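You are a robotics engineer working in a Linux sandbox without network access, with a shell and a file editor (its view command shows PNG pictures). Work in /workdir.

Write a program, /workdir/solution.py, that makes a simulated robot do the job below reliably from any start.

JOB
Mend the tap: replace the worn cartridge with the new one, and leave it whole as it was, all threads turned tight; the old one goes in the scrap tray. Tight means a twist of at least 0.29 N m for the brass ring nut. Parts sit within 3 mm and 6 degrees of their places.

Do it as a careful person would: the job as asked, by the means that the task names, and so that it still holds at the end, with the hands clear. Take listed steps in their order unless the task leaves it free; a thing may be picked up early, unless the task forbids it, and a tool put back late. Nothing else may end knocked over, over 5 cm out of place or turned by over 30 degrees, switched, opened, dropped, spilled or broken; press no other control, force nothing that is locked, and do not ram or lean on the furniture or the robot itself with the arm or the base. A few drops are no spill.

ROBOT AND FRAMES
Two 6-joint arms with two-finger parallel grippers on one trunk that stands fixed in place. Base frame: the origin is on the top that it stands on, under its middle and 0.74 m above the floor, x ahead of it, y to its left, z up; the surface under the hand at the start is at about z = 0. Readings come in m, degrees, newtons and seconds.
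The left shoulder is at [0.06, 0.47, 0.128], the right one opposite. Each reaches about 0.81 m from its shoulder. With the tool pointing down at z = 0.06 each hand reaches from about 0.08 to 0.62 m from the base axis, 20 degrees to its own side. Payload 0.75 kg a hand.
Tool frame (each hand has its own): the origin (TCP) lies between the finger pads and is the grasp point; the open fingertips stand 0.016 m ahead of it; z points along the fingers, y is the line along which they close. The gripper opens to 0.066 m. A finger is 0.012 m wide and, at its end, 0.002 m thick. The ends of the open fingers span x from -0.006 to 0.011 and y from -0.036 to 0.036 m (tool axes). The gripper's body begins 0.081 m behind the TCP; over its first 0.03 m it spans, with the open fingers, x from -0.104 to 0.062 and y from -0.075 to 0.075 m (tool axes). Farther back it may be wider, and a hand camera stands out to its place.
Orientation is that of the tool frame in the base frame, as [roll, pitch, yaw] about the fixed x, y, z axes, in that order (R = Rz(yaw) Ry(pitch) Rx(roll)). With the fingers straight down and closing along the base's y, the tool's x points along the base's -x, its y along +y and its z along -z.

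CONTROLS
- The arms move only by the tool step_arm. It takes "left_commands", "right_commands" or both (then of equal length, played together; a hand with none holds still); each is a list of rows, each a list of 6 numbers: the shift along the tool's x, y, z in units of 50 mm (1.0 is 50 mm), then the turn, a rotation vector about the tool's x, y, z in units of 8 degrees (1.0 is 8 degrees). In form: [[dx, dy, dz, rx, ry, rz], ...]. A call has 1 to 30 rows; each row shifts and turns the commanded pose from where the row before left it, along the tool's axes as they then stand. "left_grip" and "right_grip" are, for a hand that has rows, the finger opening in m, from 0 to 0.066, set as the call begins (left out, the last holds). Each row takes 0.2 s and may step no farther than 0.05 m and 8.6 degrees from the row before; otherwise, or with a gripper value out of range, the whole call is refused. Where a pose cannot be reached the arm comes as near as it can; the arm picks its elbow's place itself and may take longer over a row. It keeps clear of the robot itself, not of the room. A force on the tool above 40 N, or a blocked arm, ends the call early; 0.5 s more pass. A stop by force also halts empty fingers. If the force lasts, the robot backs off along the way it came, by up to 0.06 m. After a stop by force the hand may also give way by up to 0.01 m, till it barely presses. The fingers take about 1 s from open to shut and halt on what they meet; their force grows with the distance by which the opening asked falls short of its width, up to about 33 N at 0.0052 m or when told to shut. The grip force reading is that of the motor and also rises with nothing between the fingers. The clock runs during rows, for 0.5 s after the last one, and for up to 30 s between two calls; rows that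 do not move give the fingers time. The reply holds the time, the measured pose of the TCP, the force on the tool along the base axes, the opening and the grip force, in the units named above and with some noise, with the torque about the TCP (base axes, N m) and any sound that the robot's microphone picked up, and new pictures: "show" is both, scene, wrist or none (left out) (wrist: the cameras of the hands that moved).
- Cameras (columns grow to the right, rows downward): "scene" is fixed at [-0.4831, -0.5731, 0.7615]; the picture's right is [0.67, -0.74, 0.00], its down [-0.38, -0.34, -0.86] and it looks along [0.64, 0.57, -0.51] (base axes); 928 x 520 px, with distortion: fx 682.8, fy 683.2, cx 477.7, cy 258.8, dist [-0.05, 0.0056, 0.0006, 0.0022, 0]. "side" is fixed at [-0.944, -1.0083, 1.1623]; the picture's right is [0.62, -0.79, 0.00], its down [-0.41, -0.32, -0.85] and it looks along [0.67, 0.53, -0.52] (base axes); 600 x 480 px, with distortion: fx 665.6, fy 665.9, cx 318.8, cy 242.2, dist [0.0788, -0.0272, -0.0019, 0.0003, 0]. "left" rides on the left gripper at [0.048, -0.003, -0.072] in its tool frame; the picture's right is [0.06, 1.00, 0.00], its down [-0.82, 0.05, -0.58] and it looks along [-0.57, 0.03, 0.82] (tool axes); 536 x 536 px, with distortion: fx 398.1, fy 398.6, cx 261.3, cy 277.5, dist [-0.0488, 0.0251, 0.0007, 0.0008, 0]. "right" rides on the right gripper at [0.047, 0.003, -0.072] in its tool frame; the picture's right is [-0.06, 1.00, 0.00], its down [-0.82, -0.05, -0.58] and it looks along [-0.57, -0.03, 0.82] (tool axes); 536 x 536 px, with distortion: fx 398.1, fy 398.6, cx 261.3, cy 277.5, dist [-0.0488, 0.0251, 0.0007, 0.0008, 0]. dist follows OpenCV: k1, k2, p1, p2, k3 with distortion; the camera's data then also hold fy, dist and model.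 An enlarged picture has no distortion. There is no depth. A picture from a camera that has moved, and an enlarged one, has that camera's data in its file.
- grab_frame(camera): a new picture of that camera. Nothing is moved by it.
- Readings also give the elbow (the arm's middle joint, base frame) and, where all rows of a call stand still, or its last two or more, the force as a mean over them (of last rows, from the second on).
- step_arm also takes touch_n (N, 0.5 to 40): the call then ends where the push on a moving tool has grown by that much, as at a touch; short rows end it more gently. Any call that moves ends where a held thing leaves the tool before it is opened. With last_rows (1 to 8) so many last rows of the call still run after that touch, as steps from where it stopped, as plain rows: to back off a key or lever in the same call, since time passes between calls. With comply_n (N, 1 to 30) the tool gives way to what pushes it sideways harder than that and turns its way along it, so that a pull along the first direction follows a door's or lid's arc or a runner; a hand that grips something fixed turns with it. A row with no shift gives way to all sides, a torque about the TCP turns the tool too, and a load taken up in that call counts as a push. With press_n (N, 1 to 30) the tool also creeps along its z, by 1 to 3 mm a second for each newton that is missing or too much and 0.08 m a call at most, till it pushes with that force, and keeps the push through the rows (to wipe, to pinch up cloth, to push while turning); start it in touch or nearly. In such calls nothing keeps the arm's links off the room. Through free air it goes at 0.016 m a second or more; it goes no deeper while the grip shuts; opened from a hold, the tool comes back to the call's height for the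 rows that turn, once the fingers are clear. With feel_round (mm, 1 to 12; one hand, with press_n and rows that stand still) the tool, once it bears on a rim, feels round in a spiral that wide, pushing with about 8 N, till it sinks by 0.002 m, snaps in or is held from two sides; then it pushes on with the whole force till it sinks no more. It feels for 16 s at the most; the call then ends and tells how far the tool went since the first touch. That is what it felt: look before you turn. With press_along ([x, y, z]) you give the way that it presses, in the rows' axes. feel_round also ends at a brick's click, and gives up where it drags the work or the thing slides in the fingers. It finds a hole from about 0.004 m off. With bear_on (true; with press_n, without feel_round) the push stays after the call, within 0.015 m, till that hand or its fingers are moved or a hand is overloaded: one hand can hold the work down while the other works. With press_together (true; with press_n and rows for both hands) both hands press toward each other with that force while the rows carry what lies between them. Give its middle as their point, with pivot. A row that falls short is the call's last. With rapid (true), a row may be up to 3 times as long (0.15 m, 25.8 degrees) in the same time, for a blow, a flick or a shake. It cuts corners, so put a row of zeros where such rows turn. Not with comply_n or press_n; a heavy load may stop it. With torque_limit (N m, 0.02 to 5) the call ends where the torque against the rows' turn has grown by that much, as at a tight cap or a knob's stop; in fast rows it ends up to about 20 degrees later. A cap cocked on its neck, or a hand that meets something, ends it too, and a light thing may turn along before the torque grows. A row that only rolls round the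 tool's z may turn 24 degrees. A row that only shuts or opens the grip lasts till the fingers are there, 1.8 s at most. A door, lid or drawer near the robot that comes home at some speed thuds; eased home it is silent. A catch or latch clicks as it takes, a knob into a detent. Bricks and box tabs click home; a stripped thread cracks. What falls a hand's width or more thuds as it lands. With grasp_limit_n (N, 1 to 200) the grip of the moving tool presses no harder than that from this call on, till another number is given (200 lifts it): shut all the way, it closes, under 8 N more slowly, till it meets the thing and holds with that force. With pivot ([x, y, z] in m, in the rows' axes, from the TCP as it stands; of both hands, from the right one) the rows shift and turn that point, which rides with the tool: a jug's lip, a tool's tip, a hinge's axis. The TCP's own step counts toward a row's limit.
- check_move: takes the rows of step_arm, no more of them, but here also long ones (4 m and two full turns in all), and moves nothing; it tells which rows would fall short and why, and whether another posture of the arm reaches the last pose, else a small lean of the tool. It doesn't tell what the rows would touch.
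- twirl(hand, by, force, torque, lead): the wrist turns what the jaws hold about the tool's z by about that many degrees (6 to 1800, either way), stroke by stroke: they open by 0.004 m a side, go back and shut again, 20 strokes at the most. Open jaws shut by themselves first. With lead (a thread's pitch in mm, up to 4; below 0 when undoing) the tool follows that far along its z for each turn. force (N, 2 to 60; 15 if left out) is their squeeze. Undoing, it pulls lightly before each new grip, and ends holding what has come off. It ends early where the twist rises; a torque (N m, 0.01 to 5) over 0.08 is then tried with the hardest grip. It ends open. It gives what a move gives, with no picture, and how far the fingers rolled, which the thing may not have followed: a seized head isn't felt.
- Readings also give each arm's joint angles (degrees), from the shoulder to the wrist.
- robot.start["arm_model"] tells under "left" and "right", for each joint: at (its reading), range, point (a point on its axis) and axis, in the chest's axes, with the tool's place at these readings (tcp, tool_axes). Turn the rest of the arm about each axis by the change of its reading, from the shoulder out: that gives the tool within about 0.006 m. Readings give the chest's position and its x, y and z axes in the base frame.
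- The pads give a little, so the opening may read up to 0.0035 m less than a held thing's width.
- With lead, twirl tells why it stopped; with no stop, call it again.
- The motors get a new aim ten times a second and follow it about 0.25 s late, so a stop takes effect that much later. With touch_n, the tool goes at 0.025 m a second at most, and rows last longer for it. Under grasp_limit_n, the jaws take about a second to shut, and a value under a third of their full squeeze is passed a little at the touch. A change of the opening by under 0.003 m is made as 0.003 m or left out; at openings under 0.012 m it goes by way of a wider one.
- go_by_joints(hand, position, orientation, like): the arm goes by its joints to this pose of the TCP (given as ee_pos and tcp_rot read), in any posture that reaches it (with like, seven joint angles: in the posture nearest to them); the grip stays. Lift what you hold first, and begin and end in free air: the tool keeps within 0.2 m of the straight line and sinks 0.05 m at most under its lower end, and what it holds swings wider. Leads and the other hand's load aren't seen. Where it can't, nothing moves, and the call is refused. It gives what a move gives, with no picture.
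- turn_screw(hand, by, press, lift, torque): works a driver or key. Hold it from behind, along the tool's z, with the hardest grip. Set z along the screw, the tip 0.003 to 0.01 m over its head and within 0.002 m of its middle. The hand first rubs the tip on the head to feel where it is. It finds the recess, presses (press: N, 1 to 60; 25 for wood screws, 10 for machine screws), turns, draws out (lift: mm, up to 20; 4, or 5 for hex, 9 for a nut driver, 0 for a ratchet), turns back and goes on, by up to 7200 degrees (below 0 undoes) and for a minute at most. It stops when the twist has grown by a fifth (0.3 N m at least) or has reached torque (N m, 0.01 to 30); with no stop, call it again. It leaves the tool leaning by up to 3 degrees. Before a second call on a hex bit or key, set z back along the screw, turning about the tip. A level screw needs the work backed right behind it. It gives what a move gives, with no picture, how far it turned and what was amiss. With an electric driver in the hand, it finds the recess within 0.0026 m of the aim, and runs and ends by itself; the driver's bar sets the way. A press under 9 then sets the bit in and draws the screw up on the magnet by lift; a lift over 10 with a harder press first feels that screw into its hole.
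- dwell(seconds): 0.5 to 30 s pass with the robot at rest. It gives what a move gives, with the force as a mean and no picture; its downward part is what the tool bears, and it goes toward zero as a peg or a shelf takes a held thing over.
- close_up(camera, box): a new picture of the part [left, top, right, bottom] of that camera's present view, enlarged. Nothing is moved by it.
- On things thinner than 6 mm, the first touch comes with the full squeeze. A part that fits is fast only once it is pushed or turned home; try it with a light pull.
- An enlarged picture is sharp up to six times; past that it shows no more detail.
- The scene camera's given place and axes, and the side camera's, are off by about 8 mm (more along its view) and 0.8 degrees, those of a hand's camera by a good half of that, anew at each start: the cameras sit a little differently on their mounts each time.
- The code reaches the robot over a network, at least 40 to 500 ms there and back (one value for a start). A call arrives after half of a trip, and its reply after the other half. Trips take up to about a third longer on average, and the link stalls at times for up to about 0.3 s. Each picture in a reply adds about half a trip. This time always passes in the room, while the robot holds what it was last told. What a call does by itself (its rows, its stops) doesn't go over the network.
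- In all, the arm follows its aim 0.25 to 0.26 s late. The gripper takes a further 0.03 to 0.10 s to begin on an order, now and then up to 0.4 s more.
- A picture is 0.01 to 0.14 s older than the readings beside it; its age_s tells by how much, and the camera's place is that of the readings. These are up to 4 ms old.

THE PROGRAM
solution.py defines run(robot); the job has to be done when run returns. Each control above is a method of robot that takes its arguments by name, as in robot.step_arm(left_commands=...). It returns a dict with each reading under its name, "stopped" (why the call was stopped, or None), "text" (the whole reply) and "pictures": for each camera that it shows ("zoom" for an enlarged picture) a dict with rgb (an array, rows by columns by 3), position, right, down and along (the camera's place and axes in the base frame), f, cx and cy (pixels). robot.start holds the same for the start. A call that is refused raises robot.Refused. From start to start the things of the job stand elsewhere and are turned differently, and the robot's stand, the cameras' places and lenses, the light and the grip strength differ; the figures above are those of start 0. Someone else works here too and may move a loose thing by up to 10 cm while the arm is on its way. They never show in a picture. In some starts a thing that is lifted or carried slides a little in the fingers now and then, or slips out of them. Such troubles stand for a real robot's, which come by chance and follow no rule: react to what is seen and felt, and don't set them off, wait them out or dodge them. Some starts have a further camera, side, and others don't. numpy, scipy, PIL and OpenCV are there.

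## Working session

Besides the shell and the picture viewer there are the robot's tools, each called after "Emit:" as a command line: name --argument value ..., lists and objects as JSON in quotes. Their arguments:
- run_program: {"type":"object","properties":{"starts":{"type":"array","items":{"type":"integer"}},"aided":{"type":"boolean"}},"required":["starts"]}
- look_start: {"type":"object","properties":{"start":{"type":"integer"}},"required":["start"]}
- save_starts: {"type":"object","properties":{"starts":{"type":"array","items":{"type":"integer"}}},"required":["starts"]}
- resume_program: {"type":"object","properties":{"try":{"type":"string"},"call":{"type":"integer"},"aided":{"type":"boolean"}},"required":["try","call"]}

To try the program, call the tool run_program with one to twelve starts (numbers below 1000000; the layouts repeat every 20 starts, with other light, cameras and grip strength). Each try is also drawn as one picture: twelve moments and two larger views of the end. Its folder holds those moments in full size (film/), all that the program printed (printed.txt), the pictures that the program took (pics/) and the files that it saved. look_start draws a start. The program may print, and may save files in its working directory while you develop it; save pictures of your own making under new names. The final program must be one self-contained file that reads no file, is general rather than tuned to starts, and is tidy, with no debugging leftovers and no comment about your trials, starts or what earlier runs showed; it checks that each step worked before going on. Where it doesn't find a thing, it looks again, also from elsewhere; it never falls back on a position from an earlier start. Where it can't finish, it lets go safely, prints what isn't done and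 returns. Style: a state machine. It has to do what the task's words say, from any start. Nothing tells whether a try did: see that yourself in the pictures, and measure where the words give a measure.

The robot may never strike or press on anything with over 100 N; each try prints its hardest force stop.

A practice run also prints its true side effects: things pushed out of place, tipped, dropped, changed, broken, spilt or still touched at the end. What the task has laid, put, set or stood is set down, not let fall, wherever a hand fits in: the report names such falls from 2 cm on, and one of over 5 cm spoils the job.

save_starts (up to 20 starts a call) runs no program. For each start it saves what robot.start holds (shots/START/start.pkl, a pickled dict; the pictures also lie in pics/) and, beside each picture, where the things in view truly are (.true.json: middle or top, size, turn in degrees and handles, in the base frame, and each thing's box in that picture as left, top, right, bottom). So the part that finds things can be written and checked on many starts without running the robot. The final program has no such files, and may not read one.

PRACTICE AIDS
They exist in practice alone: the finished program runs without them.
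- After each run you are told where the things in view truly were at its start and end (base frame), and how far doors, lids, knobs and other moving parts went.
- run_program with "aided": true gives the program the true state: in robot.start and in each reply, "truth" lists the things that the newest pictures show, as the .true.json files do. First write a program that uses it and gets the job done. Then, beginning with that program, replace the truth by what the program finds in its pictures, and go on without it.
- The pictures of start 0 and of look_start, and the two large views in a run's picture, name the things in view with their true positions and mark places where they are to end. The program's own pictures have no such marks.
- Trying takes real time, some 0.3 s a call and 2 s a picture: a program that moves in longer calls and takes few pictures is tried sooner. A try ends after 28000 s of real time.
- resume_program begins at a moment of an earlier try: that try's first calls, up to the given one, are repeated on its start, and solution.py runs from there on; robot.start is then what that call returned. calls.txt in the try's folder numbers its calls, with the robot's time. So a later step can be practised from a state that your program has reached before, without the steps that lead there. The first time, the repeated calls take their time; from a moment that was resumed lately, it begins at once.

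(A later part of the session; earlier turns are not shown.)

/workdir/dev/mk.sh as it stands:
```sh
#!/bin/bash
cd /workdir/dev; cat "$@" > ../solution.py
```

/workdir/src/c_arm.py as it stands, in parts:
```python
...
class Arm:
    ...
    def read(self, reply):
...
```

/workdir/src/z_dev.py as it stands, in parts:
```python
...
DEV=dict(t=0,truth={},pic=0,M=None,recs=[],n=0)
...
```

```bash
    def lookout(arm, swing):
        """A pose high over the arm's own side, swung toward the table's middle."""
        bearing = -np.sign(arm.chain.shoulder[1]) * swing * DEG
        return at_height(hand_down(arm.chain.shoulder + 0.24 * toward(bearing), bearing), SAFE_HEIGHT + 0.01)

    def park(self, arm):
        home = self.lookout(arm, 0)
        if norm(arm.pose[:3, 3] - home[:3, 3]) > 0.04:
            self.room.travel(arm, home)

    def use(self, arm):
        """Make this the arm at work, with the other one out of its way."""
        for other in self.arms:
            if other is not arm:
                self.park(other)
        self.arm = arm
        return arm

    def nearest(self, point):
        return min(self.arms, key=lambda arm: norm(arm.chain.shoulder - point))

    def look_at(self, point, distance, back, rolls=(0, -45, 45, -90, 90), load=NO_POINTS):
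        """A picture of the point by the arm at work, or None if it has no way to see it."""
        tool = self.room.best(self.arm, vantages(self.arm, point, distance, back, rolls), OPEN, load, need=0.02, headroom=0)
        if tool is None:
            return None
        self.room.travel(self.arm, tool, None if len(load) else OPEN, load)
        return self.arm.look()

    def fixed_views(self):
        return [View(self.robot.grab_frame(camera=name)["pictures"][name])
                for name in ("scene", "side") if name in self.robot.start["pictures"]]

    def views(self):
        """The pictures of the last look round, placed by the calibration as it now stands."""
        for view, arm, q in self.sights:
            if arm:
                view.pose = arm.pose_at(q) @ arm.mount
        return [view for view, _, _ in self.sights]

    def in_reach(self, point):
        return 0.13 < norm((self.nearest(point).chain.shoulder - point)[:2]) < 0.68

    def glimpses(self, colour, height, width):
        """Places within reach where the last look round showed the colour, those most often seen first."""
        points = [point * [1, 1, 0] for view in self.views()[::-1] for point in view.blobs(colour, height, width)
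                  if self.in_reach(point)]
        places = []
        for point in sorted(points, key=lambda point: -sum(norm(point - other) < 0.05 for other in points)):
            if all(norm(point - place) > 0.08 for place in places):
                places.append(point)
        return places

    def tiles(self):
        """Places that cover the table between the arms."""
        points = [point for point in grid((0.25, 0.08, 0.42), (0, 0.18, -0.18, 0.36, -0.36), (0.0,)) if self.in_reach(point)]
        return [point for point in points if self.room.distances(point + UP * 0.2) > 0]

    # ------------------------------------------------------------ states: taking stock

    def look_round(self):
        self.sweep_table()
        return "find_tap"

    def sweep_table(self):
        self.sights = []
        for arm in self.arms:
            self.park(arm)
        self.sights += [(view, None, None) for view in self.fixed_views()]
        for arm in self.arms:
            for swing in (0, 30, 60, 90):
                self.room.travel(arm, self.lookout(arm, swing), OPEN)
                self.sights.append((arm.look(), arm, arm.q))
            self.park(arm)

    def find_tap(self):
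        """Go over each red spot that may be the tap's button, until the whole tap shows below it."""
        spots = [(tap_under(view, point, YAWS, 0)[0], point) for view in self.views()
                 for point in view.blobs(RED, BUTTON_TOP, 0.02) if self.in_reach(point)]
        for point in [point for _, point in sorted(spots, key=lambda spot: -spot[0])][:5] + self.tiles():
            arm = self.use(self.nearest(point))
            view = self.look_at(np.r_[point[:2], 0.1], SAFE_HEIGHT - 0.1, 0.05)
            for button in view.blobs(RED, BUTTON_TOP, 0.02) if view else []:
                score, tap = tap_under(view, button, span(175 * DEG, 9 * DEG), 8 * DEG)
                fit = Fit(view, tap_outline, tap, spread_of(0.01, 3 * DEG), reaches=(6, 4, 2.5, 2))
                if score > 0.5 and fit.share > 0.6 and arm.found_mount is not None:
                    self.survey = Survey(self.arms, upright(button, yaw_of(fit.pose)))
                    self.survey.add(arm, view, fit)
                    return "calibrate"
        raise Trouble("the tap is not found")

    def calibrate(self):
        """Look at the tap from several sides with each hand, until each sees it where it expects it."""
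        self.worker = min(self.arms, key=lambda arm: norm(arm.chain.shoulder - self.tap[:3, 3]) - 0.05 * (arm is self.arm))
        rounds = ((0, 0.21, 0.03), (-55, 0.15, 0.03), (0, 0.15, 0.08), (55, 0.15, 0.03))
        closer = ((110, 0.14, 0.02), (55, 0.125, 0), (-55, 0.125, 0), (-110, 0.14, 0.02), (0, 0.12, 0))
        for arm in sorted(self.arms, key=lambda arm: arm is not self.worker):
            self.use(arm)
            seen = [self.sight_tap(*each) for each in (rounds + closer if arm is self.worker else rounds)]
            if arm is self.worker and (sum(miss < 0.05 for miss in seen) < 5 or min(seen[-3:]) > 0.0015):
                raise Trouble("the hand does not see the tap where it should")
        return "take_stock"

    def sight_tap(self, roll, distance, back):
        """Add one sight of the tap; returns how far its top was from where it was expected."""
        self.place_tap()
        view = self.look_at(self.tap[:3, 3] + UP * 0.1, distance, back, rolls=(roll,))
        if view is None or self.arm.found_mount is None:
            return np.inf
        top, doubt = apply(self.tap, UP * BUTTON_TOP), self.survey.doubt(self.arm)
        starts = [self.tap] + [tap_under(view, button, yaw_of(self.tap) + span(24 * DEG, 6 * DEG), 8 * DEG)[1]
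                               for button in view.blobs(RED, BUTTON_TOP, 0.02) if norm(button - top) < 0.07]
        fit = max((Fit(view, tap_outline, self.tap, 4 * doubt, start, reaches=(8, 5, 3, 2)) for start in starts),
                  key=lambda fit: fit.share)
        if fit.share < 0.6:
            return np.inf
        self.survey.add(self.arm, view, fit)
        return norm((apply(fit.pose, UP * BUTTON_TOP) - top)[:2])

    def place_tap(self):
        self.room.set_tap(self.tap)
        for part in self.stack:
            self.put(part, self.seat(part))

    def take_stock(self):
        """Chart the leaflet and the bare table, and find the new cartridge and the tray."""
        self.place_tap()
        views = self.views()
        leaflet, score = find_leaflet([view for view, arm, _ in self.sights if arm])
        if score > 0.2:
            self.room.solids["leaflet"] = [wedge(leaflet, 0.012)]
        self.room.chart(views, self.tap)
        for point in self.glimpses(YELLOW, 0.015, 0.11)[:1]:
            self.tray = upright(point)
            self.room.solids["tray"] = [post(self.tray, 0.09, TRAY[2])]
        for point in self.glimpses(BLUE, 0.028, 0.04)[:1]:
            self.put(self.new, upright(point))
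        self.seek_tray()
        self.seek(self.new)
        self.use(self.worker)
        view = self.look_at(self.tap[:3, 3] + UP * 0.16, 0.1, 0.0, rolls=[
            wrap(yaw_of(self.tap) + side - self.worker.chain.bearing(self.tap[:3, 3])) / DEG for side in (np.pi, 2.4, -2.4)])
        if view:
            _, lever = search(view, Lever.handle, self.seat(self.lever) @ nudges(yaw=span(60 * DEG, 0.5 * DEG)), nudges(), 0.001)
            self.lever.yaw = wrap(yaw_of(lever) - yaw_of(self.tap))
        self.place_tap()
        return "plan"

    # ------------------------------------------------------------ finding things again

    def seat(self, part):
        return self.tap @ upright(UP * part.seat, part.yaw)

    def put(self, part, pose):
        part.pose, part.grip = pose, None
        self.room.set_part(part)

    def places_to_look(self, last, colour, height, width):
        """Where to look for a thing: round its last place, where its colour shows in new pictures, then all over."""
        if last is not None:
            yield from ((last[:3, 3], rolls) for rolls in ((0, -45, 45), (90, 135), (-90, -135)))
        if colour in (RED, BLUE, YELLOW):
            self.sweep_table()
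            yield from ((point, (0, -45, 45, -90, 90)) for point in self.glimpses(colour, height, width)[:4])
        yield from ((point, (0, -45, 45, -90, 90)) for point in self.tiles())

    def watcher(self, point):
        """The arm that looks at a point: the one at work if it is near enough."""
        near = norm((self.arm.chain.shoulder - point)[:2]) < 0.62
        return self.arm if near or self.part and self.part.grip is not None else self.use(self.nearest(point))

    def seek(self, part):
        """Find a part that stands on the table."""
        shape = part.shape
        for point, rolls in self.places_to_look(part.pose, shape.colour, shape.height / 2, 2 * shape.radius):
            self.watcher(point)
            view = self.look_at(point, 0.2, 0.06, rolls)
            if view:
                fit = find_part(view, shape, upright(point * [1, 1, 0]), 0.13, 1.5 * DEG, 0.003)
                if fit.share > part.share + 0.1:
                    self.put(part, upright(fit.pose[:3, 3] * [1, 1, 0], yaw_of(fit.pose)))
                    return
        raise Trouble(f"the {part.name} is not found")

    def seek_tray(self, load=NO_POINTS):
        for point, rolls in self.places_to_look(self.tray, YELLOW, 0.015, 0.11):
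            self.watcher(point)
            view = self.look_at(point, 0.2, 0.11, rolls, load)
            if view:
                score, tray = find_tray(view, upright(point * [1, 1, 0]), 0.12)
                if score > 0.55:
                    self.tray = tray
                    self.room.solids["tray"] = [block(tray, -np.array(TRAY), TRAY)]
                    return
        raise Trouble("the scrap tray is not found")

    # ------------------------------------------------------------ holding parts

    def on_tap(self):
        return ["tap"] + [part.name for part in self.stack]

    def stack_top(self):
        return max([COLLAR_TOP] + [part.seat + part.shape.height for part in self.stack if part is not self.part])

    def come_round(self, tool):
        """Bring the open fingers down round the part in hand."""
        arm = self.arm
        arm.settle(raised(tool, 0.02), 0.001)
        arm.move(tool, stride=0.005)
        arm.settle(tool)
        arm.relax()

    def clasp(self):
        """Shut the fingers on the part, and check by its width that they have it."""
        arm, part = self.arm, self.part
        arm.grip(0.0)
        if abs(arm.width - part.width) > 0.003:
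            raise Trouble(f"the fingers do not have the {part.name}")
        pose = part.pose if part is self.lever else upright(part.pose[:3, 3], heading_of(arm.pose))
        part.grip = inverse(frame(apply(arm.pose, apply(inverse(arm.pose), pose[:3, 3]) * [1, 0, 1]), pose[:3, :3])) @ arm.pose
        self.room.solids.pop(part.name, None)

    def gauge(self):
        """See how the part now sits in the fingers."""
        arm, part = self.arm, self.part
        view = arm.look()
        expected, shifts = arm.pose @ inverse(part.grip), span(0.006, 0.0005)
        _, start = search(view, part.shape.round, [expected], nudges(x=shifts, z=shifts), 0.0006)
        fit = Fit(view, part.shape.outline, expected, spread_of((0.002, 0.0004, 0.002), np.array([0.3, 1, 2]) * DEG), start)
        if fit.share < part.share or abs(arm.width - part.width) > 0.003:
            raise Trouble(f"the {part.name} does not sit right in the fingers")
        part.grip = inverse(fit.pose) @ arm.pose

    def held_pose(self):
        return self.arm.pose @ inverse(self.part.grip)

    def let_go(self, pose):
        """Open the fingers round the part, which stays at that pose, and rise clear of it."""
        arm, part = self.arm, self.part
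        arm.grip(part.opening)
        self.put(part, pose)
        arm.move(raised(arm.pose, part.hover), stride=0.008)

    # ------------------------------------------------------------ states: taking the tap apart

    def plan(self):
        if self.old in self.stack:
            self.part = self.stack[-1]
            return "unscrew" if self.part is self.nut else "take_off"
        if not self.scrapped:
            self.part = self.old
        elif len(self.stack) < len(self.build):
            self.part = self.build[len(self.stack)]
        else:
            return "inspect"
        return "pick_up"

    def stance(self, tools, opening, load=NO_POINTS):
        """The best of these tool poses at the tap."""
        tool = self.room.best(self.use(self.worker), tools, opening, load, skip=self.on_tap())
        if tool is None:
            raise Trouble(f"the hand cannot get at the {self.part.name} on the tap")
        return tool

    def take_off(self):
        part = self.part
        tool = self.stance(part.tools(part.pose, part.grips()[0]), part.opening)
        self.room.travel(self.arm, at_height(tool, max(self.stack_top() + TIP + 0.014, tool[2, 3] + part.hover)), part.opening)
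        self.come_round(tool)
        self.clasp()
        if self.arm.push(raised(tool, part.bite + 0.006), 32) > 0.002:
            raise Trouble(f"the {part.name} does not come off")
        return self.lift_off(tool)

    def lift_off(self, tool):
        part = self.part
        self.arm.ease(tool)
        self.arm.move(at_height(tool, self.stack_top() + part.grasp + 0.014), stride=0.005)
        self.gauge()
        self.stack.remove(part)
        return "lay_down"

    def stroke(self):
        """The widest range of headings in which the hand can turn the nut."""
        bearing, clear = self.worker.chain.bearing(self.tap[:3, 3]), []
        headings = bearing + span(110 * DEG, 10 * DEG)
        tools = [self.seat(self.nut) @ hand_down(UP * self.nut.grasp, heading - yaw_of(self.tap)) for heading in headings]
        best = []
        for heading, gap in zip(headings, self.room.clearances(self.worker, tools, OPEN, skip=self.on_tap())):
            clear = clear + [heading] if gap > 0.008 else []
            best = max(best, clear, key=len)
        if len(best) < 7:
            raise Trouble("there is no room to turn the ring nut")
        return best[0], best[-1]

    def take_nut(self, heading):
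        """Take hold of the nut on the tap; returns the tool's pose."""
        arm, nut = self.use(self.worker), self.nut
        tool = hand_down(nut.pose[:3, 3] + UP * nut.grasp, heading)
        if norm(arm.pose[:3, 3] - tool[:3, 3]) < 0.008:
            arm.grip(OPEN)
            arm.move(tool)
            arm.settle(tool, 0.0008)
            arm.relax()
        else:
            self.room.travel(arm, at_height(tool, self.stack_top() + TIP + 0.014), OPEN)
            self.come_round(tool)
        self.clasp()
        return tool

    def turn_nut(self, angle, pace, **options):
        """Turn the held nut; returns how far it went and whether a torque limit ended that."""
        arm, nut = self.arm, self.nut
        before = arm.q[5]
        stopped = arm.spin(angle, pace, **options)
        height = nut.pose[2, 3] + NUT_PITCH * (arm.q[5] - before) / (2 * np.pi)
        nut.pose = at_height(self.tap, np.clip(height, nut.seat, nut.seat + nut.bite))
        return abs(arm.q[5] - before), stopped

    def unscrew(self):
        """Undo the nut stroke by stroke, trying it with a light pull after each."""
        low, high = self.stroke()
        for _ in range(int(2200 * DEG / (high - low))):
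            self.take_nut(low)
            self.turn_nut(15 * DEG, 3 * DEG)
            self.turn_nut(high - low - 15 * DEG, 8 * DEG)
            tool = hand_down(self.nut.pose[:3, 3] + UP * self.nut.grasp, high)
            if self.arm.push(raised(tool, 0.008), 8) < 0.002:
                return self.lift_off(tool)
            self.arm.relax()
        raise Trouble("the ring nut does not come off")

    # ------------------------------------------------------------ states: parts on the table

    def can_hold(self, arm, point, grip, need=0.008):
        """The best tool pose for the part in hand at a point, by that arm and grip, or None."""
        part = self.part
        return self.room.best(arm, round_about(point, grip), part.opening, skip=(part.name, "tray"), need=need)

    def relay(self, far):
        """Arm, grip and place by which the part can go between a far point and a place where the worker stands it up."""
        part, straight = self.part, self.part.grips()[0]
        for grip in part.grips((0, 12, -12, 24, -24, 36)):
            for arm in self.arms:
                if self.can_hold(arm, far, grip) is None:
                    continue

                def strain(point):
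                    return max(each.chain.stretch(upright(point, each.chain.bearing(point)) @ raised(how, 0.05))
                               for each, how in ((arm, grip), (self.worker, straight))) + 0.1 * norm(point - far)

                for point in self.room.places(part.shape.radius, strain, skip=(part.name,))[:60]:
                    if all(self.can_hold(each, point, how, 0.015) is not None
                           for each, how in ((arm, grip), (self.worker, straight))):
                        return arm, grip, point
        raise Trouble(f"there is no way to bring the {part.name} across")

    def way_to_take(self):
        """Arm and tool pose that take the part from the table; notes where it then goes."""
        part, point = self.part, self.part.pose[:3, 3]
        if part is self.old:
            self.goal = "tray"
            for grip in part.grips((0, 12, -12, 24, -24, 36)):
                for arm in self.arms:
                    tool = self.can_hold(arm, point, grip)
                    if tool is not None and self.can_hold(arm, self.tray[:3, 3], grip) is not None:
                        return arm, tool
        self.goal = "tap"
        tool = self.room.best(self.worker, part.tools(part.pose, part.grips()[0]), part.opening, skip=(part.name,))
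        if tool is not None:
            self.goal = "table" if part is self.old else "tap"
            return self.worker, tool
        arm, grip, self.goal = self.relay(point)
        return arm, self.can_hold(arm, point, grip)

    def pick_up(self):
        part = self.part
        arm, tool = self.way_to_take()
        self.room.travel(self.use(arm), raised(tool, part.hover + 0.02), part.opening)
        for doubt, height in ((0.02, part.hover), (0.004, 0.0)):
            fit = find_part(arm.look(), part.shape, part.pose, doubt, rise=0.001 if arm is self.worker else 0.0025)
            if fit.share < part.share:
                self.seek(part)
                return "pick_up"
            pose = upright(fit.pose[:3, 3], yaw_of(fit.pose if part is self.lever else part.pose))
            tool = pose @ inverse(part.pose) @ tool
            self.put(part, pose)
            if height:
                arm.settle(raised(tool, height), 0.0015)
        self.come_round(tool)
        self.clasp()
        arm.move(raised(tool, 0.03), stride=0.01)
        self.gauge()
        return "put_on" if isinstance(self.goal, str) and self.goal == "tap" else "lay_down"

    def place_for(self):
        """The tool pose that stands the held part where it is to go, and whether that is in the tray."""
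        arm, part, goal = self.arm, self.part, self.goal
        self.goal = None
        if part is self.old:
            if self.can_hold(arm, self.tray[:3, 3], part.grip) is not None:
                self.seek_tray(part.load)
                tool = self.can_hold(arm, self.tray[:3, 3] + UP * TRAY_FLOOR, part.grip)
                if tool is not None:
                    return tool, True
            goal = self.relay(self.tray[:3, 3])[2]

        def cost(point):
            return norm(point - self.tap[:3, 3]) + 0.8 * max(norm((point - arm.chain.shoulder)[:2]), 0.26)

        places = self.room.places(part.shape.radius + 0.004, cost)[:300]
        for point in [goal, *places] if isinstance(goal, np.ndarray) else places:
            tool = self.room.best(arm, round_about(point, part.grip), part.opening, part.load, need=0.012 if point is goal else 0.025)
            if tool is not None:
                return tool, False
        raise Trouble(f"there is no place for the {part.name}")

    def lay_down(self):
        arm, part = self.arm, self.part
        tool, in_tray = self.place_for()
        pose = tool @ inverse(part.grip)
        self.room.travel(arm, raised(tool, 0.045 if in_tray else 0.025), load=part.load)
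        self.gauge()
        tool = pose @ part.grip
        arm.settle(raised(tool, 0.011), 0.002)
        left = arm.push(raised(tool, -0.008), 3)
        if not 0.001 < left < 0.015:
            raise Trouble(f"the {part.name} does not meet the table where it should")
        arm.relax()
        held = self.held_pose()
        self.let_go(upright(held[:3, 3], yaw_of(held)))
        if find_part(arm.look(), part.shape, part.pose, 0.004).share < part.share:
            raise Trouble(f"the {part.name} does not stand where it was set")
        self.scrapped |= in_tray
        return "plan"

    # ------------------------------------------------------------ states: building the tap up

    def put_on(self):
        """Lower the held part onto the tap until it rests on its seat, its thread or its catch."""
        arm, part, seat = self.arm, self.part, self.seat(self.part)
        tool = self.stance([seat @ part.grip] if part is self.lever else round_about(seat[:3, 3], part.grip),
                           part.opening, part.load)
        seat = tool @ inverse(part.grip)
        self.room.travel(arm, at_height(seat, self.stack_top() + 0.014) @ part.grip, load=part.load)
        for x, y in ((0, 0), (1, 0), (-1, 0), (0, 1), (0, -1)):
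            self.gauge()
            tool = seat @ frame([0.0015 * x, 0.0015 * y, 0]) @ part.grip
            arm.settle(raised(tool, self.stack_top() + 0.007 - part.seat), 0.0005, part.grasp)
            arm.push(raised(tool, -0.005), 7)
            if self.held_pose()[2, 3] < part.seat + part.bite + 0.0028:
                break
            arm.ease(tool)
            arm.move(raised(tool, self.stack_top() + 0.012 - part.seat), stride=0.005)
        else:
            raise Trouble(f"the {part.name} does not go on")
        if part.prod:
            arm.push(raised(tool, -0.005), 24 if part is self.new else 19, "snap", 0.002)
        snapped = "snap" in arm.heard
        arm.ease(tool)
        self.stack.append(part)
        if part is self.nut:
            self.put(part, raised(self.seat(part), part.bite))
            return "screw_on"
        self.let_go(self.seat(part))
        return "press_home" if part.prod and not snapped else "plan"

    def press_home(self):
        """Press on the part's top with the fingertips until it snaps in or sits at its height."""
        part = self.part
        top = part.seat + (0.037 if part is self.new else part.shape.height - 0.007 * (part is self.lever) * 0)
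        tool = self.stance(round_about(self.tap[:3, 3] + UP * top, hand_down(UP * TIP, 0) @ frame([-0.0034, 0, 0])), part.prod)
        arm = self.arm
        self.room.travel(arm, at_height(tool, part.seat + part.shape.height + TIP + 0.025), part.prod)
        arm.settle(raised(tool, 0.012))
        arm.push(raised(tool, -0.005), 30, "snap", 0.002)
        snapped, proud = "snap" in arm.heard, arm.pose[2, 3] - tool[2, 3]
        arm.ease(tool)
        arm.move(raised(tool, part.shape.height + part.seat - top + 0.02), stride=0.008)
        if not snapped and proud > 0.0012:
            raise Trouble(f"the {part.name} does not go home")
        return "plan"

    def screw_on(self):
        """Run the nut down its thread until the twist rises."""
        low, high = self.stroke()
        turned = 0.0
        while turned < 1700 * DEG:
            tool = self.take_nut(high)
            self.arm.move(raised(tool, -0.002), load=2.0)
            angle, stopped = self.turn_nut(low - high, 4 * DEG, torque_limit=0.15)
            turned += angle
            if stopped:
                return "tighten"
        raise Trouble("the ring nut does not take its thread")

    def tighten(self):
        arm = self.arm
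        low, high = self.stroke()
        self.nut.pose = self.seat(self.nut)
        tool = self.take_nut(min(high, (low + high) / 2 + 40 * DEG))
        arm.grip(OPEN)
        arm.spin(-6 * DEG, 2 * DEG, hold=2)
        friction = abs(arm.twist)
        self.clasp()
        twist = 0.0
        for _ in range(40):
            arm.spin(-1.5 * DEG, 2 * DEG, hold=2)
            twist = max(twist, abs(arm.twist) - friction)
            if twist > NUT_TWIST:
                break
        arm.relax()
        self.let_go(self.seat(self.nut))
        if twist < LEAST_NUT_TWIST:
            raise Trouble("the ring nut does not get tight")
        return "plan"

    # ------------------------------------------------------------ states: the end

    def recover(self):
        return "give_up"

    def inspect(self):
        for arm in self.arms:
            self.park(arm)
        print("The tap is mended and the worn cartridge is in the scrap tray.")
        return None

    def give_up(self):
        print("Not done.")
        return None


def run(robot):
    Mender(robot).run()
EOF
cat > z_dev.py <<'EOF'

# DEV
import pickle, traceback, time as _time
np.set_printoptions(precision=1, suppress=True, linewidth=220)
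LOG=open('log.txt','w',buffering=1)
def log(*a): print(*a,file=LOG)
DEV=dict(t=0,truth={},pic=0,M=None,recs=[],n=0)
def _wrap(cls,name,after=None,before=None):
    f=getattr(cls,name)
    def g(self,*a,**k):
        if before: before(self,*a,**k)
        r=f(self,*a,**k)
        if after: after(self,r,*a,**k)
        return r
    setattr(cls,name,g)
def rel(P):
    M=DEV['M']; P=inverse(M.tap)@P if M.survey else P
    return '%s tilt%s hd%.0f'%(P[:3,3]*1e3,P[:2,2]/DEG,heading_of(P)/DEG if P[2,2]<0 else yaw_of(P)/DEG)
def _read(s,r,reply):
    DEV['t']=reply['time']; s.last=reply
    if reply.get('truth'): DEV['truth']={t['name']:t for t in reply['truth'] if 'centre' in t}
    x=[l for l in reply['text'].split('\n') if l.startswith('heard')]
    if reply['stopped'] or x: log('    ! t%.0f'%reply['time'],reply['stopped'],x)
_wrap(Arm,'read',_read)
TN={'worn cartridge':'worn cartridge','new cartridge':'new cartridge','ring nut':'brass ring nut','white ring':'white','dome':'chrome dome','lever':'tap lever','button':'red index button'}
def tru(part):
    if part is None: return ''
    return [(t['centre'],t['foot_top_z'][0],t['yaw'],t['tilt']) for n,t in DEV['truth'].items() if TN[part.name] in n]
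def _look(s,v):
    DEV['pic']+=1; DEV['view']=v; v.n=DEV['pic']
    p=s.last['pictures'][s.hand]; M=DEV['M']
    DEV['recs'].append(dict(n=v.n,t=DEV['t'],state=DEV.get('state'),part=M.part and M.part.name,hand=s.hand,pics={'p':dict({k:x for k,x in p.items() if k!='rgb'},png=cv2.imencode('.png',p['rgb'][:,:,::-1])[1])},tool=s.pose,mount=s.mount,width=s.width,tap=M.survey and M.tap,truth=s.last.get('truth'),grip=M.part and M.part.grip,pose=M.part and M.part.pose,q=s.q))
_wrap(Arm,'look',_look)
def _fit(s,r,view,outline,expected,*a,**k):
    if not hasattr(view,'n'): return
    DEV['recs'][view.n-1].setdefault('fits',[]).append((s.pose,s.share))
    log('    fit#%d %.2f d%s at'%(view.n,s.share,step_of(inverse(expected)@s.pose)*[1e3,1e3,1e3,57,57,57]),rel(s.pose),tru(DEV['M'].part))
_wrap(Fit,'__init__',_fit)
def _move(s,r,*a,**k):
    if k.get('load') is not None: log('      step',rel(s.pose),'load %.1f F %.1f w%.1f'%(k['load'],s.force,s.width*1e3))
_wrap(Arm,'move',_move)
_wrap(Arm,'push',lambda s,r,t,*a,**k:log('    push to %.1f'%(t[2,3]*1e3),a,'left %.1f'%(r*1e3),rel(s.pose),'F %.1f'%s.force))
_wrap(Arm,'settle',lambda s,r,t,*a,**k:log('    settle',rel(s.pose),'miss',(s.pose-t)[:3,3]*1e3))
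_wrap(Arm,'grip',lambda s,r,o:log('    grip %.0f -> %.1f'%(o*1e3,s.width*1e3),s.last[s.hand+'_gripper_force']))
_wrap(Arm,'spin',lambda s,r,a,*x,**k:log('    spin %.1f'%(a/DEG),r,'T %.2f'%s.twist,rel(s.pose)))
_wrap(Room,'travel',lambda s,r,arm,t,*a,**k:log('    travel',arm.hand,rel(arm.pose),'t%.0f'%DEV['t']))
def _fn(name,fmt):
    f=globals()[name]
    def g(*a,**k):
        r=f(*a,**k); log('    '+name,fmt(r)); return r
    globals()[name]=g
_fn('find_leaflet',lambda r:(r[0][:2,3]*1e3,round(yaw_of(r[0])/DEG-90),round(r[1],2)))
_fn('find_tray',lambda r:(round(r[0],2),r[1][:2,3]*1e3,round(yaw_of(r[1])/DEG)))
_fn('tap_under',lambda r:(round(r[0],2),r[1][:2,3]*1e3,round(yaw_of(r[1])/DEG)))
_fn('find_mount',lambda r:None if r is None else r[:3,3]*1e3)
_wrap(Mender,'sight_tap',lambda s,r,*a:log('  sight',s.arm.hand,a,'%.1f'%(r*1e3),s.tap[:2,3]*1e3,'%.1f'%(yaw_of(s.tap)/DEG)))
def _state(name):
    def before(s,*a):
        DEV['state']=name
        if name!='plan': log('== %s %s t%.0f cpu%.0f'%(name,s.part.name if s.part else '',DEV['t'],_time.process_time()))
    _wrap(Mender,name,before=before)
for _n in 'look_round find_tap calibrate take_stock plan take_off unscrew pick_up lay_down put_on press_home screw_on tighten recover inspect give_up'.split(): _state(_n)
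_wrap(Mender,'after',before=lambda s,st,tr:log('TROUBLE',st,tr,'t%.0f'%DEV['t']))
_wrap(Mender,'take_stock',lambda s,r:log('  lever yaw %.1f'%(s.lever.yaw/DEG),'errors',[a.errors/DEG for a in s.arms]))
def run(robot):
    M=DEV['M']=Mender.__new__(Mender); M.survey=None
    try:
        M.__init__(robot); M.run()
    except Exception:
        log(traceback.format_exc()); print('CRASH',traceback.format_exc()[-600:])
    pickle.dump(DEV['recs'],open('rec.pkl','wb'))
    pickle.dump(dict(cells=M.room.cells,free=M.room.free,solids=M.room.solids),open('room.pkl','wb'))
EOF
cat > mk.sh <<'EOF'
#!/bin/bash
cd /workdir/src; cat [a-y]_*.py > ../solution.py; [ "$1" = final ] || cat z_dev.py >> ../solution.py; python3 -m py_compile ../solution.py; wc -l ../solution.py
EOF
chmod +x mk.sh; ./mk.sh
```

```text
1745 ../solution.py
```

Emit:
run_program --starts '[0]' --aided true

```text
start 0: the program ran to its end; ended at 5 s after 5 calls; force stops 0; side effects: none; picture: runs/015_start0/film.png
truly, at the start (base frame, m): new cartridge middle [0.138, 0.089, 0.038], turned 42.0 degrees; chrome dome middle [0.27, 0.15, 0.12], turned -90.0 degrees; tap lever middle [0.233, 0.15, 0.157], turned -90.0 degrees; red index button middle [0.27, 0.15, 0.168], turned -90.0 degrees; scrap tray top [0.293, -0.181, 0.004], turned -101.0 degrees; tap leaflet middle [0.479, 0.342, 0.133], turned -95.0 degrees; scrap tray middle [0.293, -0.181, 0.015], turned -101.0 degrees
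truly, at the end (base frame, m): new cartridge middle [0.138, 0.089, 0.038], turned 42.0 degrees; chrome dome middle [0.27, 0.15, 0.12], turned -90.0 degrees; tap lever middle [0.233, 0.15, 0.157], turned -90.0 degrees; red index button middle [0.27, 0.15, 0.168], turned -90.0 degrees; scrap tray top [0.293, -0.181, 0.004], turned -101.0 degrees; tap leaflet middle [0.479, 0.342, 0.133], turned -95.0 degrees; scrap tray middle [0.293, -0.181, 0.015], turned -101.0 degrees
CRASH ne 1211, in sweep_table
    self.sights.append((arm.look(), arm, arm.q))
                        ~~~~~~~~^^
  File "solution.py", line 1685, in g
    r=f(self,*a,**k)
  File "solution.py", line 561, in look
    view = View(self.read(self.robot.grab_frame(camera=self.hand))["pictures"][self.hand])
                ~~~~~~~~~^^^^^^^^^^^^^^^^^^^^^^^^^^^^^^^^^^^^^^^^^
  File "solution.py", line 1685, in g
    r=f(self,*a,**k)
  File "solution.py", line 551, in read
    angles = np.array(reply[self.hand + "_tcp_rot"]) * DEG
                      ~~~~~^^^^^^^^^^^^^^^^^^^^^^^^
KeyError: 'left_tcp_rot'
```

```bash
cd /workdir/src && wc -l *.py && sed -i 's/view = View(self.read(self.robot.grab_frame(camera=self.hand))\["pictures"\]\[self.hand\])/view = View(self.robot.grab_frame(camera=self.hand)["pictures"][self.hand])/' c_arm.py && python3 - <<'EOF'
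s=open('z_dev.py').read()
s=s.replace("p=s.last['pictures'][s.hand]; M=DEV['M']","p=DEV['frame']['pictures'][s.hand]; M=DEV['M']\n    if DEV['frame'].get('truth'): DEV['truth']={t['name']:t for t in DEV['frame']['truth'] if 'centre' in t}")
s=s.replace("truth=s.last.get('truth')","truth=DEV['frame'].get('truth')")
s=s.replace("""def run(robot):
""","""class _Robot:
    def __init__(s,r): s.r=r
    def __getattr__(s,n): return getattr(s.r,n)
    def grab_frame(s,**k): DEV['frame']=s.r.grab_frame(**k); return DEV['frame']
def run(robot):
    robot=_Robot(robot)
""")
open('z_dev.py','w').write(s)
EOF
./mk.sh
```

```text
  142 a_geo.py
  285 b_cam.py
  262 c_arm.py
  155 d_shapes.py
   73 e_survey.py
  131 f_room.py
  625 g_job.py
   72 z_dev.py
 1745 total
1751 ../solution.py
```

Emit:
run_program --starts '[0]' --aided true

```text
start 0: the program ran to its end; ended at 552 s after 301 calls; force stops 0; side effects: hk worn was dropped, not set down; picture: runs/016_start0/film.png
truly, at the start (base frame, m): new cartridge middle [0.138, 0.089, 0.038], turned 42.0 degrees; chrome dome middle [0.27, 0.15, 0.12], turned -90.0 degrees; tap lever middle [0.233, 0.15, 0.157], turned -90.0 degrees; red index button middle [0.27, 0.15, 0.168], turned -90.0 degrees; scrap tray top [0.293, -0.181, 0.004], turned -101.0 degrees; tap leaflet middle [0.479, 0.342, 0.133], turned -95.0 degrees; scrap tray middle [0.293, -0.181, 0.015], turned -101.0 degrees
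truly, at the end (base frame, m): new cartridge middle [0.138, 0.089, 0.038], turned 42.0 degrees; white limit ring middle [0.223, 0.355, 0.005], turned -75.0 degrees; brass ring nut middle [0.065, 0.225, 0.01], turned -126.0 degrees; chrome dome middle [0.145, 0.276, 0.02], turned -30.0 degrees; tap lever middle [0.3, 0.323, 0.017], turned 136.0 degrees; red index button middle [0.215, 0.267, 0.008], turned 60.0 degrees; worn cartridge middle [0.274, -0.388, 0.018], turned -161.0 degrees; scrap tray top [0.293, -0.181, 0.004], turned -101.0 degrees; scrap tray middle [0.293, -0.181, 0.015], turned -101.0 degrees; tap leaflet middle [0.479, 0.342, 0.133], turned -95.0 degrees
lay_down: the worn cartridge does not sit right in the fingers
Not done.
```

```bash
cd /workdir/runs/$(ls /workdir/runs | tail -1) && grep -v "      step" log.txt | cut -c1-190 | head -150
```

```text
== look_round  t0 cpu0
    travel left [298.5 470.1 333.7] tilt[ 1.  -0.1] hd-0 t2
    travel left [299.6 470.5 332. ] tilt[0.4 0. ] hd0 t4
    find_mount [ 46.1   0.3 -66.7]
    travel left [268.8 349.5 327.7] tilt[-0.2  0.2] hd-30 t7
    travel left [178.5 263.6 329.9] tilt[0.5 0.2] hd-60 t10
    travel left [ 59.1 228.  326.1] tilt[0.5 1.1] hd-90 t12
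    travel left [297.6 470.2 331.7] tilt[ 0.4 -1.2] hd-0 t17
    travel right [ 298.9 -469.8  332.1] tilt[0.3 0. ] hd0 t18
    find_mount [ 47.3   8.2 -79.1]
    travel right [ 269.4 -348.7  330.8] tilt[ 0.4 -0.2] hd30 t21
    travel right [ 179.4 -263.   330.8] tilt[0.3 0.1] hd60 t24
    travel right [  59.8 -227.9  326.3] tilt[ 0.1 -0.7] hd90 t26
    travel right [ 299.  -469.3  329.5] tilt[0.3 0.5] hd0 t30
== find_tap  t30 cpu2
    tap_under (np.float64(0.24), array([  20.4, 1007.2]), -13)
    tap_under (np.float64(0.44), array([256.3, 160.8]), -116)
    tap_under (np.float64(0.19), array([  37.2, 1153.1]), -137)
    tap_under (np.float64(0.15), array([416.2, 348. ]), -58)
    tap_under (np.float64(0.26), array([447.7, 316.9]), 92)
    tap_under (np.float64(0.36), array([291.4, 189.6]), -103)
    tap_under (np.float64(0.32), array([230.8, 154.3]), -86)
    tap_under (np.float64(0.34), array([238.4, 193.1]), -103)
    travel left [220.9 190.2 320.1] tilt[0.5 0.6] hd-60 t34
    tap_under (np.float64(0.93), array([298.6, 189.6]), 9)
    fit#9 1.00 d[-2.4  1.1 11.6 -0.8 -0.2 -0.4] at [295.6 189.4   1.5] tilt[-2.3 -4.2] hd8 
== calibrate  t34 cpu3
    travel left [-14.5  27.5 311.9] tilt[-0.1 -0.1] hd-62 t37
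    tap_under (np.float64(0.89), array([289.9, 178.8]), 9)
    fit#10 1.00 d[ 7.1  7.9 -2.6  3.7 -1.7 -0.1] at [ 7.1  7.9 -2.6] tilt[-1.8 -3.7] hd-0 
    fit#10 1.00 d[ 7.1  7.9 -2.6  3.7 -1.7 -0.1] at [ 7.1  7.9 -2.6] tilt[-1.8 -3.7] hd-0 
  sight left (0, 0.21, 0.03) 4.0 [276.6 149.3] 7.0
    travel left [ 16.3  26.4 249.1] tilt[ 0.2 -0.1] hd-118 t41
    tap_under (np.float64(0.86), array([279.9, 136.9]), 7)
    fit#11 0.33 d[ 2.   2.4  1.2 -0.  -0.4 -0.1] at [2.  2.4 1.2] tilt[-0.4  0. ] hd-0 
    fit#11 0.91 d[  1.9 -12.5   1.1  -0.8  -0.4  -0. ] at [  1.9 -12.5   1.1] tilt[-0.4  0.8] hd-0 
  sight left (-55, 0.15, 0.03) 10.1 [274.4 144.6] 2.9
    travel left [-40.4  68.4 250.1] tilt[-0.2 -0.1] hd-59 t44
    tap_under (np.float64(0.87), array([279.1, 143.3]), 3)
    fit#12 1.00 d[ 3.1  1.5  0.1 -0.2 -0.4  0. ] at [3.1 1.5 0.1] tilt[-0.4  0.2] hd0 
    fit#12 1.00 d[ 3.1  1.5  0.1 -0.2 -0.4  0. ] at [3.1 1.5 0.1] tilt[-0.4  0.2] hd0 
  sight left (0, 0.15, 0.08) 2.9 [272.2 143.3] -1.0
    travel left [-30.5   2.  249. ] tilt[0.1 0.4] hd-1 t48
    tap_under (np.float64(0.66), array([272.4, 143.2]), 1)
    fit#13 0.98 d[ 0.1 -0.2  0.5 -0.  -0.1 -0.1] at [ 0.1 -0.2  0.5] tilt[-0.1  0. ] hd-0 
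    fit#13 0.98 d[ 0.1 -0.2  0.5 -0.  -0.1 -0.1] at [ 0.1 -0.2  0.5] tilt[-0.1  0. ] hd-0 
  sight left (55, 0.15, 0.03) 0.3 [271.5 143.8] -1.1
    travel left [-12.1 -16.7 240.2] tilt[-0.2 -0.1] hd54 t51
    tap_under (np.float64(0.63), array([271.8, 143.7]), -1)
    fit#14 1.00 d[ 0.3 -0.2  0.   0.1 -0.  -0. ] at [ 0.3 -0.2  0. ] tilt[-0.  -0.1] hd-0 
    fit#14 1.00 d[ 0.3 -0.2  0.   0.1 -0.  -0. ] at [ 0.3 -0.2  0. ] tilt[-0.  -0.1] hd-0 
  sight left (110, 0.14, 0.02) 0.5 [272. 143.] -1.0
    travel left [  1.    1.1 224.2] tilt[0.1 0.1] hd-1 t54
    tap_under (np.float64(0.6), array([273.9, 142.9]), -1)
    fit#15 1.00 d[ 0.4  0.1  0.  -0.   0.1  0. ] at [0.4 0.1 0. ] tilt[0.1 0. ] hd0 
    fit#15 1.00 d[ 0.4  0.1  0.  -0.   0.1  0. ] at [0.4 0.1 0. ] tilt[0.1 0. ] hd0 
  sight left (55, 0.125, 0) 0.6 [272.  143.3] -0.9
    travel left [ -0.1  -0.4 227.5] tilt[ 0.  -0.1] hd-111 t59
    tap_under (np.float64(0.54), array([271.5, 141.9]), -1)
    fit#16 0.96 d[-0.3 -0.3  0.4  0.1  0.   0. ] at [-0.3 -0.3  0.4] tilt[ 0.  -0.1] hd0 
    fit#16 0.94 d[-0.3 -0.3  0.4  0.1  0.   0. ] at [-0.3 -0.3  0.4] tilt[ 0.  -0.1] hd0 
  sight left (-55, 0.125, 0) 0.6 [272.1 142.7] -1.0
    travel left [ 17.9   4.5 238.7] tilt[-0.2  0.4] hd-166 t63
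    fit#17 0.92 d[-0.2 -0.1  0.   0.  -0.  -0. ] at [-0.2 -0.1  0. ] tilt[-0.1 -0. ] hd-0 
  sight left (-110, 0.14, 0.02) 0.4 [272.2 142.5] -1.0
    travel left [ -1.    0.9 218.4] tilt[-0.1 -0. ] hd-56 t67
    tap_under (np.float64(0.52), array([274.6, 143.5]), -1)
    fit#18 1.00 d[ 0.  -0.1 -0.2  0.1  0.1  0. ] at [ 0.  -0.1 -0.2] tilt[ 0.1 -0.1] hd0 
    fit#18 1.00 d[ 0.  -0.1 -0.2  0.1  0.1  0. ] at [ 0.  -0.1 -0.2] tilt[ 0.1 -0.1] hd0 
  sight left (0, 0.12, 0) 0.4 [272.3 142.4] -1.0
    travel left [ 22.4 327.7 330.4] tilt[ 0.4 -0.8] hd1 t73
    travel right [ -40.1 -123.2  263.4] tilt[ 9.2 26.6] hd72 t79
    tap_under (np.float64(0.6), array([275.8, 167.7]), 7)
    fit#19 0.11 d[ 2.1  4.3 -2.   1.1  2.3 -4.9] at [ 2.1  4.3 -2. ] tilt[ 2.3 -1.2] hd-5 
    fit#19 0.81 d[ 1.4 21.4  4.3  2.9 -4.6  8.1] at [ 1.4 21.4  4.3] tilt[-4.4 -3.2] hd8 
  sight right (0, 0.21, 0.03) 16.6 [273.6 142.7] -1.1
    travel right [-48.9 -78.4 218.7] tilt[ 9.2 26.8] hd21 t83
    tap_under (np.float64(0.45), array([269.6, 140.4]), -1)
    fit#20 0.94 d[-3.2 -3.3  3.  -0.5  0.3 -1.1] at [-3.2 -3.3  3. ] tilt[0.4 0.5] hd-1 
    fit#20 0.95 d[-3.1 -3.3  2.6 -0.6  0.3 -1.1] at [-3.1 -3.3  2.6] tilt[0.3 0.6] hd-1 
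  sight right (-55, 0.15, 0.03) 2.5 [272.7 143.8] -0.7
    travel right [ -39.9 -118.8  214.7] tilt[ 6.1 18.7] hd72 t87
    tap_under (np.float64(0.63), array([272.6, 149. ]), -1)
    fit#21 0.77 d[-0.2 -2.7  3.1  0.5 -0.4 -0.1] at [-0.2 -2.7  3.1] tilt[-0.4 -0.5] hd-0 
    fit#21 0.78 d[ 0.3  4.3  0.9  1.2 -0.2 -0.9] at [0.3 4.3 0.9] tilt[-0.2 -1.2] hd-1 
  sight right (0, 0.15, 0.08) 0.6 [273.4 143.6] -0.7
  sight right (55, 0.15, 0.03) inf [273.4 143.6] -0.7
== take_stock  t87 cpu7
    find_leaflet (array([494.8, 326. ]), -94, np.float64(0.44))
    travel right [ -51.6 -441.8  199.4] tilt[-0.4  0.3] hd48 t96
    find_tray (np.float64(0.98), array([ 291.9, -190.4]), 78)
    travel right [-128.  -136.8  201.3] tilt[0.3 0.1] hd82 t100
    fit#23 0.84 d[-0.3 -4.9  2.1 -1.5 -0.5  0.1] at [-130.1  -72.3    2.1] tilt[-0.5  1.5] hd1 
    travel right [  34.2 -610.7  332.5] tilt[0.8 0.8] hd1 t107
    travel left [ -0.3   0.3 259.5] tilt[0.3 0.6] hd-137 t113
  lever yaw -1.0 errors [array([-0.5, -0.2, -0.3,  4.3, -2.2, -8.4,  0. ,  0.1, -0.7]), array([-0.8, -2.7, -1.5,  0.2,  4.1,  6.9,  0.3,  0.3, -2.2])]
== take_off button t113 cpu13
    travel left [  0.2   0.3 210.9] tilt[0.1 0.2] hd-59 t117
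    settle [  0.5  -0.4 204.7] tilt[ 0.3 -0.2] hd-59 miss [ 0.5 -0.4 -0.8]
    settle [  0.2  -0.3 186. ] tilt[-0.1  0.1] hd-59 miss [ 0.2 -0.3  0.5]
    grip 0 -> 20.3 32.8
    ! t124 None ['heard: pop']
    push to 193.5 (32,) left -0.2 [ -0.1  -0.  193.7] tilt[ 0.1 -0. ] hd-59 F -3.4
    fit#25 1.00 d[-0.7  0.   1.1 -0.  -0.7  0. ] at [  0.1   0.7 181.3] tilt[-0.4  0.9] hd-60 [([0.27, 0.15, 0.188], 0.18, -90.0, 0)]
== lay_down button t131 cpu13
    travel left [-54.  117.2  48.8] tilt[-0.2 -0.9] hd91 t139
    fit#26 0.97 d[ 0.2 -0.  -0.3  0.  -0.4  0. ] at [-54.1 116.7  24. ] tilt[ 0.1 -0.5] hd91 [([0.216, 0.267, 0.03], 0.022, 60.0, 1)]
    settle [-53.7 116.7  36.7] tilt[-0.1 -1.3] hd91 miss [1.2 0.3 1. ]
    push to 16.7 (3,) left 9.6 [-55.1 117.3  26.3] tilt[-0.  -1.4] hd91 F 17.3
    grip 42 -> 42.4 0.1
    fit#27 0.95 d[ 1.2 -0.1  0.5  0.  -0.   0.1] at [-54.9 116.8   2. ] tilt[ 0. -0.] hd91 [([0.215, 0.267, 0.008], 0.0, 60.0, 0)]
== take_off lever t150 cpu14
    travel left [  0.2  -0.2 197.3] tilt[ 0.1 -0. ] hd178 t161
    settle [ -0.6   0.3 182.4] tilt[-0.2  0.1] hd179 miss [-0.6  0.3 -0.6]
    settle [  0.3  -0.4 163.1] tilt[-0.1  0.1] hd179 miss [ 0.3 -0.4  0.1]
    grip 0 -> 47.3 32.6
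    ! t169 None ['heard: pop']
    push to 171.0 (32,) left -0.2 [  0.1  -0.2 171.2] tilt[0.2 0. ] hd179 F -4.6
    fit#28 0.81 d[ 0.1 -0.2 -0.5 -0.1 -0.3  0.9] at [ -0.4   0.1 168.4] tilt[-0.2 -0.1] hd-0 [([0.233, 0.15, 0.186], 0.169, -90.0, 0)]
== lay_down lever t176 cpu14
    travel left [  5.3 147.   48.5] tilt[0.7 0.1] hd45 t187
    fit#29 0.77 d[ 0.   0.   0.1  0.1  0.1 -0. ] at [  5.4 147.1  25.1] tilt[-0.2  0.1] hd-134 [([0.301, 0.323, 0.042], 0.025, 136.0, 0)]
    settle [  3.2 147.5  32.7] tilt[0.2 0.2] hd45 miss [-1.5  1.1 -1.7]
    push to 15.4 (3,) left 8.4 [  5.3 146.2  23.7] tilt[0.5 0.2] hd45 F 4.1
    grip 66 -> 66.0 0.0
    fit#30 0.85 d[ 0.1  0.2  0.5 -0.  -0.3 -0.1] at [  4.5 145.9   0.8] tilt[0.2 0.2] hd-134 [([0.3, 0.323, 0.017], 0.0, 136.0, 0)]
== take_off dome t198 cpu14
    travel left [ -2.2  -0.4 187.1] tilt[-0.1  0.1] hd-59 t204
    settle [ -0.1  -0.4 152.3] tilt[-0.   0.1] hd-59 miss [-0.1 -0.4  0.3]
    settle [ -0.3   0.2 131. ] tilt[ 0.1 -0.1] hd-59 miss [-0.3  0.2 -1. ]
    grip 0 -> 53.0 32.9
    ! t214 None ['heard: pop']
    push to 140.0 (32,) left -1.6 [  0.3  -0.6 141.6] tilt[ 0.2 -0.2] hd-59 F -4.0
    fit#31 0.84 d[ 0.   0.1  0.4 -0.1  0.2 -0.1] at [  0.1   0.3 172.1] tilt[ 0.4 -0.3] hd-60 [([0.27, 0.15, 0.192], 0.172, -90.0, 0)]
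== lay_down dome t222 cpu14
    travel left [-123.3  126.5   55.3] tilt[0.8 0.3] hd1 t227
    fit#32 0.98 d[-0.  -0.   0.  -0.   0.1  0. ] at [-123.3  126.7   24.8] tilt[-0.2 -0.1] hd1 [([0.146, 0.277, 0.043], 0.023, -30.0, 1)]
    settle [-124.2  126.    41.3] tilt[0.5 0.4] hd1 miss [ 0.7  1.4 -0.2]
    push to 22.5 (3,) left 9.2 [-125.1  125.3   31.7] tilt[0.6 0.5] hd1 F 9.2
    grip 66 -> 66.0 0.1
    fit#33 0.91 d[ 0.   0.   0.4 -0.2  0.4  0.1] at [-125.6  125.5    1.6] tilt[0.4 0.2] hd1 [([0.145, 0.276, 0.02], 0.0, -30.0, 0)]
== take_off white ring t237 cpu15
    travel left [ -2.7  -2.7 186. ] tilt[-0.1 -0.1] hd-59 t241
    settle [ -0.   -0.8 161.4] tilt[-0.1 -0. ] hd-59 miss [-0.  -0.8  0.6]
    settle [ -0.2  -0.1 141.3] tilt[-0. -0.] hd-59 miss [-0.2 -0.1  0.5]
    grip 0 -> 40.8 32.8
    push to 146.8 (32,) left -1.0 [ -0.1  -0.5 147.8] tilt[-0. -0.] hd-59 F -1.3
    fit#34 0.72 d[ 0.3  0.   1.  -0.2  0.7 -0.1] at [  0.1  -1.1 170.4] tilt[ 0.5 -0.4] hd-59 [([0.27, 0.149, 0.175], 0.17, -90.0, 0)]
== lay_down white ring t257 cpu15
    travel left [-45.1 208.   41. ] tilt[0.4 0. ] hd-44 t262
```

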